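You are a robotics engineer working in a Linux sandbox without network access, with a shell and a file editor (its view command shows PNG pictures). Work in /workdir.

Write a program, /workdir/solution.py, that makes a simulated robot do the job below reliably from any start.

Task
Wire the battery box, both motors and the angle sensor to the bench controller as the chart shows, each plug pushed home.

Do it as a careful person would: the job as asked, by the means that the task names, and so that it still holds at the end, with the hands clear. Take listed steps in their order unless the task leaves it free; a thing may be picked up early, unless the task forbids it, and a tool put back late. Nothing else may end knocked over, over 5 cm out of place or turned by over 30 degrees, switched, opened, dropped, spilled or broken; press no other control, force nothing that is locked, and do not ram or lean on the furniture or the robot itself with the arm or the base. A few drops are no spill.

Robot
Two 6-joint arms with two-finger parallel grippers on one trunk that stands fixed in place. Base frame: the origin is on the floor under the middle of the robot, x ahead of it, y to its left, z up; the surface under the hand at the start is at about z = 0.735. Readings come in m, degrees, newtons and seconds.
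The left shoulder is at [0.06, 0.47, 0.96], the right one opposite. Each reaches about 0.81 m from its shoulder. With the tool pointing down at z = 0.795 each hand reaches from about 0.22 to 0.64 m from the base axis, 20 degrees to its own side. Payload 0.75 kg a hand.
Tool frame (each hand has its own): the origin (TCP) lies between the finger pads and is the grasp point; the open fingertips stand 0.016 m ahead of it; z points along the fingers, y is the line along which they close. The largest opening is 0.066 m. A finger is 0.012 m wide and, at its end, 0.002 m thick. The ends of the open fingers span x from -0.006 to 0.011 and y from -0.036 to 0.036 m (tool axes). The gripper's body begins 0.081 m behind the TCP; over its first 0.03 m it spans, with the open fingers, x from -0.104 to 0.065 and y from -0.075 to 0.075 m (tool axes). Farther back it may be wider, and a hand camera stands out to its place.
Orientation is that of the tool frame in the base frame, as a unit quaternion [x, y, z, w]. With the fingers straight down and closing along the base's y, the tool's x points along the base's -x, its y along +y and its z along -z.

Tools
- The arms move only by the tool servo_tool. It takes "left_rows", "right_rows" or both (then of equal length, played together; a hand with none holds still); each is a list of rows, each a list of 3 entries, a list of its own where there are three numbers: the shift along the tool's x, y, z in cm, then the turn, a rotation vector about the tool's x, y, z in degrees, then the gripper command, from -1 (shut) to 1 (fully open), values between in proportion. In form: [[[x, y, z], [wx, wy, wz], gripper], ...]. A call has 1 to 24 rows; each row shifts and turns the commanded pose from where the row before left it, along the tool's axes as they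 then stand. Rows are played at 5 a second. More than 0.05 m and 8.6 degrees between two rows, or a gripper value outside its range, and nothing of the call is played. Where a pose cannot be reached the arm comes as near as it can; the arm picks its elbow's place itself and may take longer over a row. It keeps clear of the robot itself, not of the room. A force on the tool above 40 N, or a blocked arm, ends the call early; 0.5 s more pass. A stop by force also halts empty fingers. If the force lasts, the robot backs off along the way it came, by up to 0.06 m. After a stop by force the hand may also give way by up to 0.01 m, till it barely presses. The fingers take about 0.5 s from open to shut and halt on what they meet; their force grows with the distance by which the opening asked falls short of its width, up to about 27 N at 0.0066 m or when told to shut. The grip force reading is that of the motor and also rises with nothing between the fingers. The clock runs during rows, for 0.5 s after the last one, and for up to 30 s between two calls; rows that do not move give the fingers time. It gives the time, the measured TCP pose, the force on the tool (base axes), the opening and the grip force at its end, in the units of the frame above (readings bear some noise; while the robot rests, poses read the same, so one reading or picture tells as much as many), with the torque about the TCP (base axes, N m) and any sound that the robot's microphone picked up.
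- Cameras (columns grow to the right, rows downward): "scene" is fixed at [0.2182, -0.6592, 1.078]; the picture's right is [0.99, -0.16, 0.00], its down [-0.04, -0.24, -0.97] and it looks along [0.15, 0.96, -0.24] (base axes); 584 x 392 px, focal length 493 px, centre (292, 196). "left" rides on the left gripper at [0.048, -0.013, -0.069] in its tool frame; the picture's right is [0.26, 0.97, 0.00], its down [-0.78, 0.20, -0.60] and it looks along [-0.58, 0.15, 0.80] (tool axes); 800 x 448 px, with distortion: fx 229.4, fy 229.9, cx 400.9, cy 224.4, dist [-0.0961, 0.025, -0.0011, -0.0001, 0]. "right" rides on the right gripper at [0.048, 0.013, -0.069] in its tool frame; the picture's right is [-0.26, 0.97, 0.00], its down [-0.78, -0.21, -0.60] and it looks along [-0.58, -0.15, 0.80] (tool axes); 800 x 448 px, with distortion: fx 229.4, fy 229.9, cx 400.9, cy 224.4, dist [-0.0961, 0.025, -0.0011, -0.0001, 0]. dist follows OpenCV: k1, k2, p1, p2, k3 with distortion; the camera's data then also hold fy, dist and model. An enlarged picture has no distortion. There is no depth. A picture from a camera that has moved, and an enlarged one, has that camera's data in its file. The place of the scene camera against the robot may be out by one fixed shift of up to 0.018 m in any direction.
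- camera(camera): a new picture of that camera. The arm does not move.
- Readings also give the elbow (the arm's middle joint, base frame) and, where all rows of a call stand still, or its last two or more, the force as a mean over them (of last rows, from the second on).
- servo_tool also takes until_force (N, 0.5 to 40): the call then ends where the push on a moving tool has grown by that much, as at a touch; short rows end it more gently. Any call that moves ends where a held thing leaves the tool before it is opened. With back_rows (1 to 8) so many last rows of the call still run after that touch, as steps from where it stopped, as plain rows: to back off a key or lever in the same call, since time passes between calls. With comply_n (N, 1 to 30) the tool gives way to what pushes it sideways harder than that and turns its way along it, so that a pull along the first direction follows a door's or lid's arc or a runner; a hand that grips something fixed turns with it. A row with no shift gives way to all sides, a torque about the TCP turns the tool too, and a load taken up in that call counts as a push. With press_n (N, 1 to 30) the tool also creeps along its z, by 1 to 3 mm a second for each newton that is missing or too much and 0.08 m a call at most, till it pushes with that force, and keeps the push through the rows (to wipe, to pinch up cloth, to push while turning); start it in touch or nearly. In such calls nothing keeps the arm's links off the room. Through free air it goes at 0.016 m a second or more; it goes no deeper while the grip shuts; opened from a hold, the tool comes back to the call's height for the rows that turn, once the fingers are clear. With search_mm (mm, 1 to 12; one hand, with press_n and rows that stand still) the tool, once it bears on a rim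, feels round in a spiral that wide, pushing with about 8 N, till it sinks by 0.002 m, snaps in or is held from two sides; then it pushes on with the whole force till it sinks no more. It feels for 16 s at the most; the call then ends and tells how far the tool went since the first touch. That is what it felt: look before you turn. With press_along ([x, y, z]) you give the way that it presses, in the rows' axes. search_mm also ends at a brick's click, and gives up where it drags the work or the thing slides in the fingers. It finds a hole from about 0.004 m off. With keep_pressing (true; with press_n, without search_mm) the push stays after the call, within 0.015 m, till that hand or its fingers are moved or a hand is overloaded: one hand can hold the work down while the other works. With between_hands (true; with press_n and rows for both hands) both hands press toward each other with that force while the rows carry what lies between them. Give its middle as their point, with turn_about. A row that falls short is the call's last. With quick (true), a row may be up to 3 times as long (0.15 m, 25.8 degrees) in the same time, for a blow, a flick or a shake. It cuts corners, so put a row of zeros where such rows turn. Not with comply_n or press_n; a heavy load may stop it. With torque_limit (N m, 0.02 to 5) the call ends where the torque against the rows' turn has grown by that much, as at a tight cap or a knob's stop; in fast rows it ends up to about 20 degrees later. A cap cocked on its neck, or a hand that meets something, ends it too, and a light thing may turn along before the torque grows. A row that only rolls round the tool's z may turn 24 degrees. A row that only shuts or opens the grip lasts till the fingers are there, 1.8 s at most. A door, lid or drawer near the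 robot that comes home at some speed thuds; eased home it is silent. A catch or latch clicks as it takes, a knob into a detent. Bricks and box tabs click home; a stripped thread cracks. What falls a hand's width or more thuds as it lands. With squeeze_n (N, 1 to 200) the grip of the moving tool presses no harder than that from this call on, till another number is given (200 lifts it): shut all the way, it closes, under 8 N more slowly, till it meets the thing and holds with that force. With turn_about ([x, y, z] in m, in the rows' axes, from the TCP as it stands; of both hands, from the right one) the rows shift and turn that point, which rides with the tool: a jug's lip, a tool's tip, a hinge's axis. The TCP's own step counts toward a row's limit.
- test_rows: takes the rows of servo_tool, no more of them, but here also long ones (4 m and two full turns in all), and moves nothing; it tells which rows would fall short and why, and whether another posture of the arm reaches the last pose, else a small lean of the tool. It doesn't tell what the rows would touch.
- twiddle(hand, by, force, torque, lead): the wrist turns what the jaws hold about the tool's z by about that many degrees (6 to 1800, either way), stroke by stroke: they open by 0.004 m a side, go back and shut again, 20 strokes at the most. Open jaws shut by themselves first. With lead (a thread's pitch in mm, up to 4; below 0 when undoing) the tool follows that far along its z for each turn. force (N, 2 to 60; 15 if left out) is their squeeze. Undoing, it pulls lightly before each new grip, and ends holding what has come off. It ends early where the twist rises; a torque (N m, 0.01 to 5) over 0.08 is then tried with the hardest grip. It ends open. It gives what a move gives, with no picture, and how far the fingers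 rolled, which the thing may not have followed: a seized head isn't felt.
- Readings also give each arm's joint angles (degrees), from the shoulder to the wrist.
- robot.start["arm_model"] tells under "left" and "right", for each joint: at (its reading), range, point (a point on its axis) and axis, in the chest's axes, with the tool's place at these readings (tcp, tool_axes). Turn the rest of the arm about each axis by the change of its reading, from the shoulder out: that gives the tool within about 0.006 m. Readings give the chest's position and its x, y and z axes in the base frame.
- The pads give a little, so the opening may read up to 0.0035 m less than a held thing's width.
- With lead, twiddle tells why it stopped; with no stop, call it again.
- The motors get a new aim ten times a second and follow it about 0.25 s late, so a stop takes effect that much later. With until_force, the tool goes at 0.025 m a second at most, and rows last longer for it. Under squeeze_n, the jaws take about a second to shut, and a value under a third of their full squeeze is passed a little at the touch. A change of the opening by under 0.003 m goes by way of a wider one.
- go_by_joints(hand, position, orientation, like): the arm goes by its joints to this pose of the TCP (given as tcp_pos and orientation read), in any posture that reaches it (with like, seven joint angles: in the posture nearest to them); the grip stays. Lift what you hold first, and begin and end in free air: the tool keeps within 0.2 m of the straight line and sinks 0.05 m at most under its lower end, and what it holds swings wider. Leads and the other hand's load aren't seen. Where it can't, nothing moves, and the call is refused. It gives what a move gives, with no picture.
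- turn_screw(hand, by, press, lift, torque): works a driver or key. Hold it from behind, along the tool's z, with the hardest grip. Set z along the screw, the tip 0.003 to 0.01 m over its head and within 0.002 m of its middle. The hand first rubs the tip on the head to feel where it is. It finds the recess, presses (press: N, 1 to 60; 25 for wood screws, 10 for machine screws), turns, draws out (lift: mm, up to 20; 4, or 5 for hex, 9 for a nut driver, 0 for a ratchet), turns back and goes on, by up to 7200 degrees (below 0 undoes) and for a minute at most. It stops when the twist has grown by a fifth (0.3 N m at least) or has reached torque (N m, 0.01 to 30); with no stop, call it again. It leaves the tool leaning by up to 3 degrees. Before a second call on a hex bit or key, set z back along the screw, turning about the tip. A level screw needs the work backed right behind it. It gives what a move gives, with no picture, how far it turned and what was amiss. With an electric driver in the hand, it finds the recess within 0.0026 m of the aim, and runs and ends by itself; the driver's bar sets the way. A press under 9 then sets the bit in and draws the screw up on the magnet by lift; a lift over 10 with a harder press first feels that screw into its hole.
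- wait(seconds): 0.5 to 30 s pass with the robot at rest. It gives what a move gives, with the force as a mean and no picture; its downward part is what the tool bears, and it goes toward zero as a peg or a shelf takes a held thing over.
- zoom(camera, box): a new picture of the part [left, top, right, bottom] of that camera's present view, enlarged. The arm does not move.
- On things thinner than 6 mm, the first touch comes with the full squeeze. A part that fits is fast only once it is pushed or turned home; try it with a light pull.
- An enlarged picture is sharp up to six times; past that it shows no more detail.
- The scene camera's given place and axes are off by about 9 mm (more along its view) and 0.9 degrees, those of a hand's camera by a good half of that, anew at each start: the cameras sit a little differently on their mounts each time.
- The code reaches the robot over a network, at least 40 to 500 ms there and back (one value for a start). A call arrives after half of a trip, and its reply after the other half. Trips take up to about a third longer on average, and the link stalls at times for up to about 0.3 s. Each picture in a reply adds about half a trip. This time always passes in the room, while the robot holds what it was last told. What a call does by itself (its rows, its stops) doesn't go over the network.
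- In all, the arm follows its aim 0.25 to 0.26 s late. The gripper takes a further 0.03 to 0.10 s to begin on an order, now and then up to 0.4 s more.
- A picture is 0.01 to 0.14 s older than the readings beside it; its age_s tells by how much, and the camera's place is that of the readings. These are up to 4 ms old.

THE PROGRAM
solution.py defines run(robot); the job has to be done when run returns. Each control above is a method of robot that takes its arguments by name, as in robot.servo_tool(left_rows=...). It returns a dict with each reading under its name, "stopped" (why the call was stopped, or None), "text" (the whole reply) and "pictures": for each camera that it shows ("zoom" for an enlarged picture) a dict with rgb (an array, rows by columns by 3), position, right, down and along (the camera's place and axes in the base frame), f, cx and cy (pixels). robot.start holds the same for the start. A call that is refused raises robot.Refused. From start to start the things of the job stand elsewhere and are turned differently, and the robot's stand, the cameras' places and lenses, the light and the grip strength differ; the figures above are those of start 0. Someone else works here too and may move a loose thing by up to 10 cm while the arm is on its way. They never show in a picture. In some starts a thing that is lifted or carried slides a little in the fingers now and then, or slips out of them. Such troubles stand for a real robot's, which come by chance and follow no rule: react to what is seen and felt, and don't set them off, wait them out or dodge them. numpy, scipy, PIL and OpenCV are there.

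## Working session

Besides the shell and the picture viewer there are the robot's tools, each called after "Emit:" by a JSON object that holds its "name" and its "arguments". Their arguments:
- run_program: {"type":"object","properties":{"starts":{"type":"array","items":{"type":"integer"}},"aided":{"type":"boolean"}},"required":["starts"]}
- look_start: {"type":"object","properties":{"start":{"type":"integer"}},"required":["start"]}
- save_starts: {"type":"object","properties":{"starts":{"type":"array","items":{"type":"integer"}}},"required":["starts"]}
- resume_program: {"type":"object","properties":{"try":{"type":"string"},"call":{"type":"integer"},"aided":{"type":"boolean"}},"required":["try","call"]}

Start 0 reads:
time_s: 0.0
left_tcp_pos: [0.3341, 0.2523, 1.076]
left_orientation: [0.001, 1.0, 0.006, -0.008]
left_wrist_force: [-0.8, -0.1, -0.4]
left_wrist_torque: [0.03, -0.02, -0.02]
left_width: 0.0661
left_finger_force: 0.2
left_joint angles: [38.5, -1.0, 0.0, 88.1, 0.0, 94.0, 38.3]
left_elbow: [0.1029, 0.4362, 1.2571]
right_tcp_pos: [0.3494, -0.0357, 0.9637]
right_orientation: [-0.004, 1.0, -0.01, -0.007]
right_wrist_force: [0.2, -0.2, 0.7]
right_wrist_torque: [0.0, 0.03, -0.01]
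right_width: 0.0659
right_finger_force: 0.1
right_joint angles: [56.3, 36.6, 0.0, 53.7, 0.1, 91.1, 55.8]
right_elbow: [0.1869, -0.2789, 1.1637]
chest position: [-0.0, -0.0, 0.9599]
chest axes: [[1.0, 0.0, 0.0], [0.0, 1.0, 0.0], [0.0, 0.0, 1.0]]
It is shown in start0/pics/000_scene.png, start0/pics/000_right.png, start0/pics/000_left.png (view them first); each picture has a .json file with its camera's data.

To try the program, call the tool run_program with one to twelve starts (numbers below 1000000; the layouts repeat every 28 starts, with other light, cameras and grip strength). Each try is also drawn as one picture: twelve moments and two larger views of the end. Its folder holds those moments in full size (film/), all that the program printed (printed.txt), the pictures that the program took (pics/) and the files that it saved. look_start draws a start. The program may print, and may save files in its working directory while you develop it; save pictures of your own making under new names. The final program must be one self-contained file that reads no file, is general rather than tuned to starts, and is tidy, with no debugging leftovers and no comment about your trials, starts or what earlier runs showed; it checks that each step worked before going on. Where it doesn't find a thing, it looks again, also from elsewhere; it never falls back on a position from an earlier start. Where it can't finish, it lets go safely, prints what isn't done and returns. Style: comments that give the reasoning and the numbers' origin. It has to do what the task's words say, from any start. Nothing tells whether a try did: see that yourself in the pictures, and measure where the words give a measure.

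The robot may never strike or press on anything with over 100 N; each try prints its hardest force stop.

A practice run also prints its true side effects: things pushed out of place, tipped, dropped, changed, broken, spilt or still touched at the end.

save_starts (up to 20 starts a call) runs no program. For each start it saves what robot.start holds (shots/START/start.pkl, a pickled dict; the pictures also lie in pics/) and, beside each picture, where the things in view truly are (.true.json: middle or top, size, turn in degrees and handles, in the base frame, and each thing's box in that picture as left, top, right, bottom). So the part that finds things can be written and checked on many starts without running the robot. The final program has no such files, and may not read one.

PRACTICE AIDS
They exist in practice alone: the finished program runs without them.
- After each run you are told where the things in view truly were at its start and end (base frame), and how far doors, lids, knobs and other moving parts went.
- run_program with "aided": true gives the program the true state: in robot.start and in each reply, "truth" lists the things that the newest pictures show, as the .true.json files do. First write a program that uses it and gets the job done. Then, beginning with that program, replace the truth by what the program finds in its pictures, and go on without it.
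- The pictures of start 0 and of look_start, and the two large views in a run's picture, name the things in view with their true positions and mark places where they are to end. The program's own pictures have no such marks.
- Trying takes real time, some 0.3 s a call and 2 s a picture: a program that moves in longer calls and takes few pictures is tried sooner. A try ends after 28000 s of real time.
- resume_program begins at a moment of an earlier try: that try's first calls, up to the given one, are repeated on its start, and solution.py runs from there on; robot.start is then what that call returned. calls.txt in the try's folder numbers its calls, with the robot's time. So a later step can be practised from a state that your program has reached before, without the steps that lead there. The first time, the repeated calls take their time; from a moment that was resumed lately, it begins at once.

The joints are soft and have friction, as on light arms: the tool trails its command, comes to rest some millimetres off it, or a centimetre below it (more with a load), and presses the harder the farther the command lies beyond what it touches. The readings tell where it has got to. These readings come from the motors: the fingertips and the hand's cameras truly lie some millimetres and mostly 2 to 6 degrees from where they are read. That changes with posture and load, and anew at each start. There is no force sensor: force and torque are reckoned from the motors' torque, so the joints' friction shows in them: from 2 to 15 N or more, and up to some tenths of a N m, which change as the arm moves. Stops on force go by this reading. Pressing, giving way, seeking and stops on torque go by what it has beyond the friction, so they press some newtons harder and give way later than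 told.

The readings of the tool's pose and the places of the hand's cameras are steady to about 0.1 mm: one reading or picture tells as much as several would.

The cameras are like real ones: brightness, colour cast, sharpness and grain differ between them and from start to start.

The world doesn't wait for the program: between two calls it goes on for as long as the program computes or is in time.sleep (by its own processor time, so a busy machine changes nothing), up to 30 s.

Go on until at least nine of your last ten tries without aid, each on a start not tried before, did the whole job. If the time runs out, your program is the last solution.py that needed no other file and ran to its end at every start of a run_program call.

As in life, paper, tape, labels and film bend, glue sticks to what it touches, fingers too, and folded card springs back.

```bash
cd /workdir; ls -laR . | head -50; cat start0/pics/*.json; nproc; free -g; python3 --version; python3 -c "import numpy, scipy, cv2, PIL; print(numpy.__version__, scipy.__version__, cv2.__version__, PIL.__version__)"; pip list 2>/dev/null
```

```text
.:
total 16
drwxr-xr-x  4 agent agent 4096 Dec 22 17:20 .
drwxr-xr-x 22 root  root  4096 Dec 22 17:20 ..
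drwxr-xr-x  2 agent agent 4096 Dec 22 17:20 pics
drwxr-xr-x  3 agent agent 4096 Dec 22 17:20 start0

./pics:
total 8
drwxr-xr-x 2 agent agent 4096 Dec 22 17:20 .
drwxr-xr-x 4 agent agent 4096 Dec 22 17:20 ..

./start0:
total 12
drwxr-xr-x 3 agent agent 4096 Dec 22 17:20 .
drwxr-xr-x 4 agent agent 4096 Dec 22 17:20 ..
drwxr-xr-x 2 agent agent 4096 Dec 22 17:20 pics

./start0/pics:
total 1252
drwxr-xr-x 2 agent agent   4096 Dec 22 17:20 .
drwxr-xr-x 3 agent agent   4096 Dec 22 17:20 ..
-rw-r--r-- 1 agent agent    276 Jan  1  1970 000_left.json
-rw-r--r-- 1 agent agent 446885 Jan  1  1970 000_left.png
-rw-r--r-- 1 agent agent    280 Jan  1  1970 000_right.json
-rw-r--r-- 1 agent agent 466771 Jan  1  1970 000_right.png
-rw-r--r-- 1 agent agent    197 Jan  1  1970 000_scene.json
-rw-r--r-- 1 agent agent 342958 Jan  1  1970 000_scene.png
{"position": [0.2871, 0.2393, 1.1472], "right": [-0.253, 0.9674, 0.0163], "down": [0.7855, 0.1956, 0.5871], "along": [0.5648, 0.1613, -0.8094], "f": 229.4, "cx": 400.9, "cy": 224.4, "fy": 229.9, "dist": [-0.0961, 0.025, -0.0011, -0.0001, 0], "model": "radial", "age_s": 0.041}{"position": [0.3022, -0.0213, 1.0335], "right": [0.2487, 0.9683, -0.0232], "down": [0.7854, -0.1876, 0.5898], "along": [0.5668, -0.1648, -0.8072], "f": 229.4, "cx": 400.9, "cy": 224.4, "fy": 229.9, "dist": [-0.0961, 0.025, -0.0011, -0.0001, 0], "model": "radial", "age_s": 0.047}{"position": [0.2182, -0.6592, 1.078], "right": [0.9872, -0.1593, 0.0], "down": [-0.0389, -0.2411, -0.9697], "along": [0.1544, 0.9573, -0.2442], "f": 492.6, "cx": 292.0, "cy": 196.0, "age_s": 0.06}2
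               total        used        free      shared  buff/cache   available
Mem:               3           0           3           0           0           3
Swap:              0           0           0
Python 3.13.15
2.3.5 1.16.1 4.12.0 12.3.0
```

View /workdir/start0/pics/000_scene.png

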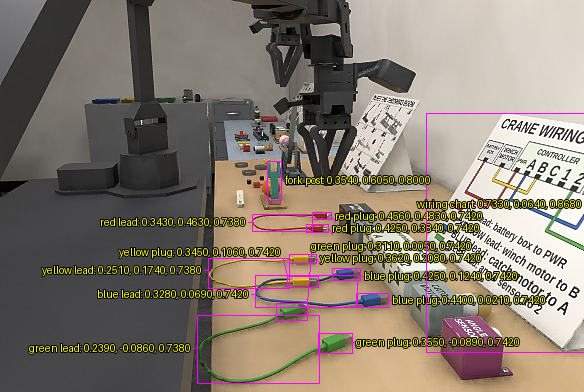

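View /workdir/start0/pics/000_right.png

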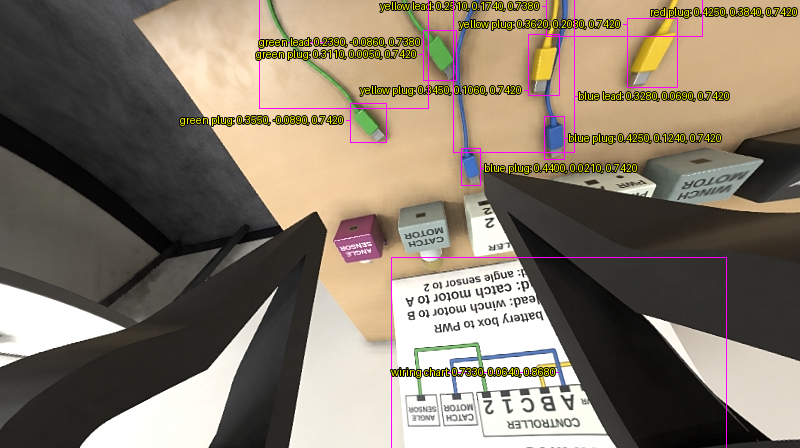

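View /workdir/start0/pics/000_left.png

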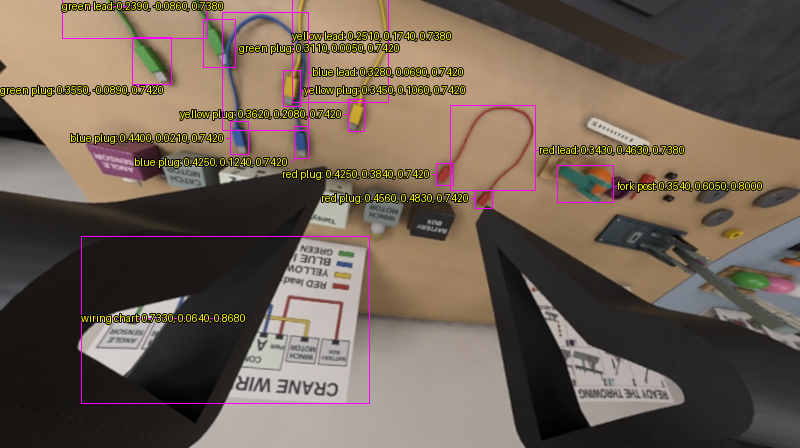

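Emit:
{"name": "save_starts", "arguments": {"starts": [0,1,2,3,4,5,6,7,8,9,10,11,12,13,14,15,16,17,18,19]}}

```text
shots/0: start.pkl, pics/000_scene.true.json, pics/000_right.true.json, pics/000_left.true.json
shots/1: start.pkl, pics/000_scene.true.json, pics/000_right.true.json, pics/000_left.true.json
shots/2: start.pkl, pics/000_scene.true.json, pics/000_right.true.json, pics/000_left.true.json
shots/3: start.pkl, pics/000_scene.true.json, pics/000_right.true.json, pics/000_left.true.json
shots/4: start.pkl, pics/000_scene.true.json, pics/000_right.true.json, pics/000_left.true.json
shots/5: start.pkl, pics/000_scene.true.json, pics/000_right.true.json, pics/000_left.true.json
shots/6: start.pkl, pics/000_scene.true.json, pics/000_right.true.json, pics/000_left.true.json
shots/7: start.pkl, pics/000_scene.true.json, pics/000_right.true.json, pics/000_left.true.json
shots/8: start.pkl, pics/000_scene.true.json, pics/000_right.true.json, pics/000_left.true.json
shots/9: start.pkl, pics/000_scene.true.json, pics/000_right.true.json, pics/000_left.true.json
shots/10: start.pkl, pics/000_scene.true.json, pics/000_right.true.json, pics/000_left.true.json
shots/11: start.pkl, pics/000_scene.true.json, pics/000_right.true.json, pics/000_left.true.json
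shots/12: start.pkl, pics/000_scene.true.json, pics/000_right.true.json, pics/000_left.true.json
shots/13: start.pkl, pics/000_scene.true.json, pics/000_right.true.json, pics/000_left.true.json
shots/14: start.pkl, pics/000_scene.true.json, pics/000_right.true.json, pics/000_left.true.json
shots/15: start.pkl, pics/000_scene.true.json, pics/000_right.true.json, pics/000_left.true.json
shots/16: start.pkl, pics/000_scene.true.json, pics/000_right.true.json, pics/000_left.true.json
shots/17: start.pkl, pics/000_scene.true.json, pics/000_right.true.json, pics/000_left.true.json
shots/18: start.pkl, pics/000_scene.true.json, pics/000_right.true.json, pics/000_left.true.json
shots/19: start.pkl, pics/000_scene.true.json, pics/000_right.true.json, pics/000_left.true.json
```

Emit:
{"name": "look_start", "arguments": {"start": 1}}

```text
time_s: 0.0
left_tcp_pos: [0.4254, 0.2522, 0.9874]
left_orientation: [0.001, 1.0, 0.006, -0.01]
left_wrist_force: [0.8, 0.6, 0.7]
left_wrist_torque: [0.03, -0.01, -0.02]
left_width: 0.0658
left_finger_force: 0.2
left_joint angles: [30.8, 14.7, 0.0, 84.4, 0.0, 82.2, 30.6]
left_elbow: [0.1714, 0.3996, 1.2348]
right_tcp_pos: [0.3347, -0.1098, 1.0301]
right_orientation: [-0.003, 1.0, -0.009, -0.007]
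right_wrist_force: [0.5, 0.1, -0.2]
right_wrist_torque: [-0.01, 0.0, -0.05]
right_width: 0.0661
right_finger_force: 0.0
right_joint angles: [52.6, 19.8, 0.0, 68.7, 0.1, 92.8, 52.3]
right_elbow: [0.1562, -0.341, 1.2166]
chest position: [-0.0003, -0.0002, 0.9601]
chest axes: [[1.0, 0.0004, 0.0], [-0.0004, 1.0, 0.0], [0.0, 0.0, 1.0]]
pictures: runs/002_start1/pics/000_scene.png, runs/002_start1/pics/000_right.png, runs/002_start1/pics/000_left.png
```

```bash
cd /workdir; ls -R shots/0 runs; for f in shots/0/pics/*.true.json; do echo $f; cat $f; echo; done; python3 -c "
import pickle
d=pickle.load(open('shots/0/start.pkl','rb'))
for k,v in d.items():
    if k=='pictures':
        for c,p in v.items(): print(c,{a:(b if a!='rgb' else b.shape) for a,b in p.items()})
    else: print(k,repr(v))
"
```

```text
runs:
002_start1

runs/002_start1:
pics

runs/002_start1/pics:
000_left.json
000_left.png
000_right.json
000_right.png
000_scene.json
000_scene.png

shots/0:
pics
start.pkl

shots/0/pics:
000_left.json
000_left.png
000_left.true.json
000_right.json
000_right.png
000_right.true.json
000_scene.json
000_scene.png
000_scene.true.json
shots/0/pics/000_left.true.json
{"time_s": 0.0, "things": [{"name": "red lead", "centre": [0.343, 0.463, 0.738], "corners": [[0.297, 0.424, 0.737], [0.405, 0.39, 0.742], [0.435, 0.49, 0.742], [0.309, 0.515, 0.737]], "top_z": 0.742, "box": [450, 105, 535, 190]}, {"name": "red plug", "centre": [0.456, 0.483, 0.742], "size": [0.016, 0.014, 0.048], "yaw": -107.0, "tilt": 90, "foot_top_z": [0.735, 0.749], "box": [475, 190, 492, 208]}, {"name": "red plug", "centre": [0.425, 0.384, 0.742], "size": [0.016, 0.014, 0.048], "yaw": -107.0, "tilt": 90, "foot_top_z": [0.735, 0.749], "box": [436, 163, 453, 185]}, {"name": "yellow lead", "centre": [0.251, 0.174,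 0.738], "corners": [[0.199, 0.144, 0.737], [0.322, 0.11, 0.742], [0.339, 0.212, 0.742], [0.209, 0.215, 0.737]], "top_z": 0.742, "box": [292, -27, 388, 102]}, {"name": "yellow plug", "centre": [0.362, 0.208, 0.742], "size": [0.016, 0.014, 0.051], "yaw": -99.0, "tilt": 90, "foot_top_z": [0.735, 0.749], "box": [348, 99, 364, 131]}, {"name": "yellow plug", "centre": [0.345, 0.106, 0.742], "size": [0.016, 0.014, 0.051], "yaw": -99.0, "tilt": 90, "foot_top_z": [0.735, 0.749], "box": [283, 70, 300, 106]}, {"name": "blue lead", "centre": [0.328, 0.069, 0.742], "corners": [[0.28, 0.11, 0.742], [0.281, 0.04, 0.746], [0.416, 0.018, 0.742], [0.402, 0.121, 0.742]], "top_z": 0.749, "box": [222, 12, 308, 130]}, {"name": "blue plug", "centre": [0.44, 0.021, 0.742], "size": [0.016, 0.014, 0.051], "yaw": -82.0, "tilt": 90, "foot_top_z": [0.735, 0.749], "box": [230, 121, 248, 154]}, {"name": "blue plug", "centre": [0.425, 0.124, 0.742], "size": [0.016, 0.014, 0.051], "yaw": -82.0, "tilt": 90, "foot_top_z": [0.735, 0.749], "box": [294, 126, 308, 158]}, {"name": "green lead", "centre": [0.239, -0.086, 0.738], "corners": [[0.184, -0.056, 0.737], [0.217, -0.143, 0.737], [0.333, -0.099, 0.742], [0.29, -0.005, 0.742]], "top_z": 0.742, "box": [62, -47, 207, 38]}, {"name": "green plug", "centre": [0.355, -0.089, 0.742], "size": [0.016, 0.014, 0.051], "yaw": -65.0, "tilt": 90, "foot_top_z": [0.735, 0.749], "box": [132, 37, 171, 84]}, {"name": "green plug", "centre": [0.311, 0.005, 0.742], "size": [0.016, 0.014, 0.051], "yaw": -65.0, "tilt": 90, "foot_top_z": [0.735, 0.749], "box": [203, 19, 235, 67]}, {"name": "wiring chart", "centre": [0.733, 0.064, 0.868], "size": [0.42, 0.193, 0.265], "yaw": -89.0, "tilt": 0, "foot_top_z": [0.735, 1.0], "box": [81, 236, 369, 403]}, {"name": "fork post", "centre":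 [0.354, 0.605, 0.8], "size": [0.018, 0.032, 0.111], "yaw": -90.0, "tilt": 0, "foot_top_z": [0.745, 0.856], "box": [557, 165, 613, 202]}]}
shots/0/pics/000_right.true.json
{"time_s": 0.0, "things": [{"name": "red lead", "centre": [0.343, 0.463, 0.738], "corners": [[0.297, 0.424, 0.737], [0.405, 0.39, 0.742], [0.435, 0.49, 0.742], [0.309, 0.515, 0.737]], "top_z": 0.742}, {"name": "red plug", "centre": [0.456, 0.483, 0.742], "size": [0.016, 0.014, 0.048], "yaw": -107.0, "tilt": 90, "foot_top_z": [0.735, 0.749]}, {"name": "red plug", "centre": [0.425, 0.384, 0.742], "size": [0.016, 0.014, 0.048], "yaw": -107.0, "tilt": 90, "foot_top_z": [0.735, 0.749], "box": [844, 2, 977, 87]}, {"name": "yellow lead", "centre": [0.251, 0.174, 0.738], "corners": [[0.199, 0.144, 0.737], [0.322, 0.11, 0.742], [0.339, 0.212, 0.742], [0.209, 0.215, 0.737]], "top_z": 0.742, "box": [546, -39, 702, 36]}, {"name": "yellow plug", "centre": [0.362, 0.208, 0.742], "size": [0.016, 0.014, 0.051], "yaw": -99.0, "tilt": 90, "foot_top_z": [0.735, 0.749], "box": [627, 18, 677, 87]}, {"name": "yellow plug", "centre": [0.345, 0.106, 0.742], "size": [0.016, 0.014, 0.051], "yaw": -99.0, "tilt": 90, "foot_top_z": [0.735, 0.749], "box": [528, 34, 559, 95]}, {"name": "blue lead", "centre": [0.328, 0.069, 0.742], "corners": [[0.28, 0.11, 0.742], [0.281, 0.04, 0.746], [0.416, 0.018, 0.742], [0.402, 0.121, 0.742]], "top_z": 0.749, "box": [453, -27, 574, 152]}, {"name": "blue plug", "centre": [0.44, 0.021, 0.742], "size": [0.016, 0.014, 0.051], "yaw": -82.0, "tilt": 90, "foot_top_z": [0.735, 0.749], "box": [461, 148, 480, 185]}, {"name": "blue plug", "centre": [0.425, 0.124, 0.742], "size": [0.016, 0.014, 0.051], "yaw": -82.0, "tilt": 90, "foot_top_z": [0.735, 0.749], "box": [544, 116, 564, 159]}, {"name": "green lead",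 "centre": [0.239, -0.086, 0.738], "corners": [[0.184, -0.056, 0.737], [0.217, -0.143, 0.737], [0.333, -0.099, 0.742], [0.29, -0.005, 0.742]], "top_z": 0.742, "box": [259, -27, 428, 108]}, {"name": "green plug", "centre": [0.355, -0.089, 0.742], "size": [0.016, 0.014, 0.051], "yaw": -65.0, "tilt": 90, "foot_top_z": [0.735, 0.749], "box": [350, 103, 386, 142]}, {"name": "green plug", "centre": [0.311, 0.005, 0.742], "size": [0.016, 0.014, 0.051], "yaw": -65.0, "tilt": 90, "foot_top_z": [0.735, 0.749], "box": [423, 30, 456, 80]}, {"name": "wiring chart", "centre": [0.733, 0.064, 0.868], "size": [0.42, 0.193, 0.265], "yaw": -89.0, "tilt": 0, "foot_top_z": [0.735, 1.0], "box": [391, 257, 726, 490]}, {"name": "fork post", "centre": [0.354, 0.605, 0.8], "size": [0.018, 0.032, 0.111], "yaw": -90.0, "tilt": 0, "foot_top_z": [0.745, 0.856]}]}
shots/0/pics/000_scene.true.json
{"time_s": 0.0, "things": [{"name": "red lead", "centre": [0.343, 0.463, 0.738], "corners": [[0.297, 0.424, 0.737], [0.405, 0.39, 0.742], [0.435, 0.49, 0.742], [0.309, 0.515, 0.737]], "top_z": 0.742, "box": [252, 214, 312, 231]}, {"name": "red plug", "centre": [0.456, 0.483, 0.742], "size": [0.016, 0.014, 0.048], "yaw": -107.0, "tilt": 90, "foot_top_z": [0.735, 0.749], "box": [312, 212, 331, 219]}, {"name": "red plug", "centre": [0.425, 0.384, 0.742], "size": [0.016, 0.014, 0.048], "yaw": -107.0, "tilt": 90, "foot_top_z": [0.735, 0.749], "box": [306, 224, 328, 232]}, {"name": "yellow lead", "centre": [0.251, 0.174, 0.738], "corners": [[0.199, 0.144, 0.737], [0.322, 0.11, 0.742], [0.339, 0.212, 0.742], [0.209, 0.215, 0.737]], "top_z": 0.742, "box": [208, 258, 289, 288]}, {"name": "yellow plug", "centre": [0.362, 0.208, 0.742], "size": [0.016, 0.014, 0.051], "yaw": -99.0, "tilt": 90, "foot_top_z": [0.735, 0.749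], "box": [289, 254, 316, 263]}, {"name": "yellow plug", "centre": [0.345, 0.106, 0.742], "size": [0.016, 0.014, 0.051], "yaw": -99.0, "tilt": 90, "foot_top_z": [0.735, 0.749], "box": [287, 276, 318, 287]}, {"name": "blue lead", "centre": [0.328, 0.069, 0.742], "corners": [[0.28, 0.11, 0.742], [0.281, 0.04, 0.746], [0.416, 0.018, 0.742], [0.402, 0.121, 0.742]], "top_z": 0.749, "box": [255, 275, 357, 307]}, {"name": "blue plug", "centre": [0.44, 0.021, 0.742], "size": [0.016, 0.014, 0.051], "yaw": -82.0, "tilt": 90, "foot_top_z": [0.735, 0.749], "box": [356, 293, 388, 307]}, {"name": "blue plug", "centre": [0.425, 0.124, 0.742], "size": [0.016, 0.014, 0.051], "yaw": -82.0, "tilt": 90, "foot_top_z": [0.735, 0.749], "box": [332, 268, 360, 280]}, {"name": "green lead", "centre": [0.239, -0.086, 0.738], "corners": [[0.184, -0.056, 0.737], [0.217, -0.143, 0.737], [0.333, -0.099, 0.742], [0.29, -0.005, 0.742]], "top_z": 0.742, "box": [197, 315, 319, 383]}, {"name": "green plug", "centre": [0.355, -0.089, 0.742], "size": [0.016, 0.014, 0.051], "yaw": -65.0, "tilt": 90, "foot_top_z": [0.735, 0.749], "box": [318, 333, 352, 353]}, {"name": "green plug", "centre": [0.311, 0.005, 0.742], "size": [0.016, 0.014, 0.051], "yaw": -65.0, "tilt": 90, "foot_top_z": [0.735, 0.749], "box": [276, 303, 307, 320]}, {"name": "wiring chart", "centre": [0.733, 0.064, 0.868], "size": [0.42, 0.193, 0.265], "yaw": -89.0, "tilt": 0, "foot_top_z": [0.735, 1.0], "box": [426, 113, 584, 352]}, {"name": "fork post", "centre": [0.354, 0.605, 0.8], "size": [0.018, 0.032, 0.111], "yaw": -90.0, "tilt": 0, "foot_top_z": [0.745, 0.856], "box": [267, 161, 281, 200]}]}
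stopped None
text 'time_s: 0.0\nleft_tcp_pos: [0.3341, 0.2523, 1.076]\nleft_orientation: [0.001, 1.0, 0.006, -0.008]\nleft_wrist_force: [-0.8, -0.1, -0.4]\nleft_wrist_torque: [0.03, -0.02, -0.02]\nleft_width: 0.0661\nleft_finger_force: 0.2\nleft_joint angles: [38.5, -1.0, 0.0, 88.1, 0.0, 94.0, 38.3]\nleft_elbow: [0.1029, 0.4362, 1.2571]\nright_tcp_pos: [0.3494, -0.0357, 0.9637]\nright_orientation: [-0.004, 1.0, -0.01, -0.007]\nright_wrist_force: [0.2, -0.2, 0.7]\nright_wrist_torque: [0.0, 0.03, -0.01]\nright_width: 0.0659\nright_finger_force: 0.1\nright_joint angles: [56.3, 36.6, 0.0, 53.7, 0.1, 91.1, 55.8]\nright_elbow: [0.1869, -0.2789, 1.1637]\nchest position: [-0.0, -0.0, 0.9599]\nchest axes: [[1.0, 0.0, 0.0], [0.0, 1.0, 0.0], [0.0, 0.0, 1.0]]'
time_s 0.0
left_tcp_pos [0.3341, 0.2523, 1.076]
left_orientation [0.001, 1.0, 0.006, -0.008]
left_wrist_force [-0.8, -0.1, -0.4]
left_wrist_torque [0.03, -0.02, -0.02]
left_width 0.0661
left_finger_force 0.2
left_joint angles [38.5, -1.0, 0.0, 88.1, 0.0, 94.0, 38.3]
left_elbow [0.1029, 0.4362, 1.2571]
right_tcp_pos [0.3494, -0.0357, 0.9637]
right_orientation [-0.004, 1.0, -0.01, -0.007]
right_wrist_force [0.2, -0.2, 0.7]
right_wrist_torque [0.0, 0.03, -0.01]
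right_width 0.0659
right_finger_force 0.1
right_joint angles [56.3, 36.6, 0.0, 53.7, 0.1, 91.1, 55.8]
right_elbow [0.1869, -0.2789, 1.1637]
chest position [-0.0, -0.0, 0.9599]
chest axes [[1.0, 0.0, 0.0], [0.0, 1.0, 0.0], [0.0, 0.0, 1.0]]
scene {'position': array([ 0.2182, -0.6592,  1.078 ]), 'right': array([ 0.9872, -0.1593,  0.    ]), 'down': array([-0.0389, -0.2411, -0.9697]), 'along': array([ 0.1544,  0.9573, -0.2442]), 'f': 492.6, 'cx': 292.0, 'cy': 196.0, 'age_s': 0.06, 'rgb': (392, 584, 3)}
right {'position': array([ 0.3022, -0.0213,  1.0335]), 'right': array([ 0.2487,  0.9683, -0.0232]), 'down': array([ 0.7854, -0.1876,  0.5898]), 'along': array([ 0.5668, -0.1648, -0.8072]), 'f': 229.4, 'cx': 400.9, 'cy': 224.4, 'fy': 229.9, 'dist': array([-0.0961,  0.025 , -0.0011, -0.0001,  0.    ]), 'model': 'radial', 'age_s': 0.047, 'rgb': (448, 800, 3)}
left {'position': array([0.2871, 0.2393, 1.1472]), 'right': array([-0.253 ,  0.9674,  0.0163]), 'down': array([0.7855, 0.1956, 0.5871]), 'along': array([ 0.5648,  0.1613, -0.8094]), 'f': 229.4, 'cx': 400.9, 'cy': 224.4, 'fy': 229.9, 'dist': array([-0.0961,  0.025 , -0.0011, -0.0001,  0.    ]), 'model': 'radial', 'age_s': 0.041, 'rgb': (448, 800, 3)}
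arm_model {'left': {'at': [38.47, -0.98, 0.0, 88.14, 0.02, 94.03, 38.29], 'range': [[-175.0, 175.0], [-104.0, 70.0], [0.0, 0.0], [2.0, 178.0], [-175.0, 175.0], [-105.0, 126.0], [-175.0, 175.0]], 'point': [[0.06, 0.47, -0.048], [0.06, 0.47, 0.0], [0.06, 0.47, 0.0], [0.1026, 0.4362, 0.301], [0.259, 0.3119, 0.3109], [0.3372, 0.2498, 0.3158], [0.3355, 0.2511, 0.2111]], 'axis': [[0.0, 0.0, -1.0], [0.622, 0.783, 0.0], [0.0, 0.0, 0.0], [0.622, 0.783, 0.0], [-0.782, 0.6213, -0.0495], [0.6221, 0.783, -0.0004], [0.0166, -0.0126, 0.9998]], 'slides': [False, False, False, False, False, False, False], 'tcp': [0.334, 0.2523, 0.1161], 'tool_axes': [[-0.9999, 0.0022, 0.0158], [0.0024, 0.9999, 0.0126], [-0.0158, 0.0126, -0.9998]]}, 'right': {'at': [56.32, 36.65, 0.0, 53.69, 0.07, 91.1, 55.81], 'range': [[-175.0, 175.0], [-104.0, 70.0], [0.0, 0.0], [2.0, 178.0], [-175.0, 175.0], [-105.0, 126.0], [-175.0, 175.0]], 'point': [[0.06, -0.47, -0.0481], [0.06, -0.47, 0.0], [0.06, -0.47, 0.0], [0.1858, -0.2812, 0.2052], [0.2967, -0.1148, 0.204], [0.3522, -0.0316, 0.2034], [0.3506, -0.0337, 0.0987]], 'axis': [[0.0, 0.0, 1.0], [-0.8321, 0.5546, 0.0], [0.0, 0.0, 0.0], [-0.8321, 0.5546, 0.0], [0.5546, 0.8321, -0.0059], [-0.8321, 0.5546, 0.0012], [-0.0149, -0.0202, -0.9997]], 'slides': [False, False, False, False, False, False, False], 'tcp': [0.3493, -0.0356, 0.0037], 'tool_axes': [[-0.9999, -0.0079, 0.0143], [-0.0082, 0.9998, -0.0201], [-0.0141, -0.0202, -0.9997]]}}
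```

Emit:
{"name": "save_starts", "arguments": {"starts": [20,21,22,23,24,25,26,27]}}

```text
shots/20: start.pkl, pics/000_scene.true.json, pics/000_right.true.json, pics/000_left.true.json
shots/21: start.pkl, pics/000_scene.true.json, pics/000_right.true.json, pics/000_left.true.json
shots/22: start.pkl, pics/000_scene.true.json, pics/000_right.true.json, pics/000_left.true.json
shots/23: start.pkl, pics/000_scene.true.json, pics/000_right.true.json, pics/000_left.true.json
shots/24: start.pkl, pics/000_scene.true.json, pics/000_right.true.json, pics/000_left.true.json
shots/25: start.pkl, pics/000_scene.true.json, pics/000_right.true.json, pics/000_left.true.json
shots/26: start.pkl, pics/000_scene.true.json, pics/000_right.true.json, pics/000_left.true.json
shots/27: start.pkl, pics/000_scene.true.json, pics/000_right.true.json, pics/000_left.true.json
```

```bash
cd /workdir; mkdir -p dev view; cat > dev/montage.py <<'EOF'
import sys, cv2, numpy as np
def montage(files, cols, scale=1.0, labels=None):
    ims=[cv2.imread(f) if isinstance(f,str) else f for f in files]
    ims=[cv2.resize(i,None,fx=scale,fy=scale,interpolation=cv2.INTER_AREA if scale<1 else cv2.INTER_CUBIC) for i in ims]
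    h=max(i.shape[0] for i in ims); w=max(i.shape[1] for i in ims)
    rows=(len(ims)+cols-1)//cols
    out=np.zeros((rows*h,cols*w,3),np.uint8)
    for k,i in enumerate(ims):
        r,c=divmod(k,cols)
        out[r*h:r*h+i.shape[0],c*w:c*w+i.shape[1]]=i
        lab=labels[k] if labels else (files[k] if isinstance(files[k],str) else '')
        cv2.putText(out,lab[-40:],(c*w+3,r*h+14),0,0.45,(0,255,255),1)
    return out
if __name__=='__main__':
    out,cols,scale=sys.argv[1],int(sys.argv[2]),float(sys.argv[3])
    cv2.imwrite(out,montage(sys.argv[4:],cols,scale))
EOF
python3 dev/montage.py view/scene_a.png 3 1.0 $(for i in 0 1 2 3 4 5 6 7 8 9 10 11; do echo shots/$i/pics/000_scene.png; done)
python3 dev/montage.py view/left_a.png 2 1.0 $(for i in 0 1 2 3 4 5; do echo shots/$i/pics/000_left.png; done)
python3 dev/montage.py view/right_a.png 2 1.0 $(for i in 0 1 2 3 4 5; do echo shots/$i/pics/000_right.png; done)
```

```text
(no output)
```

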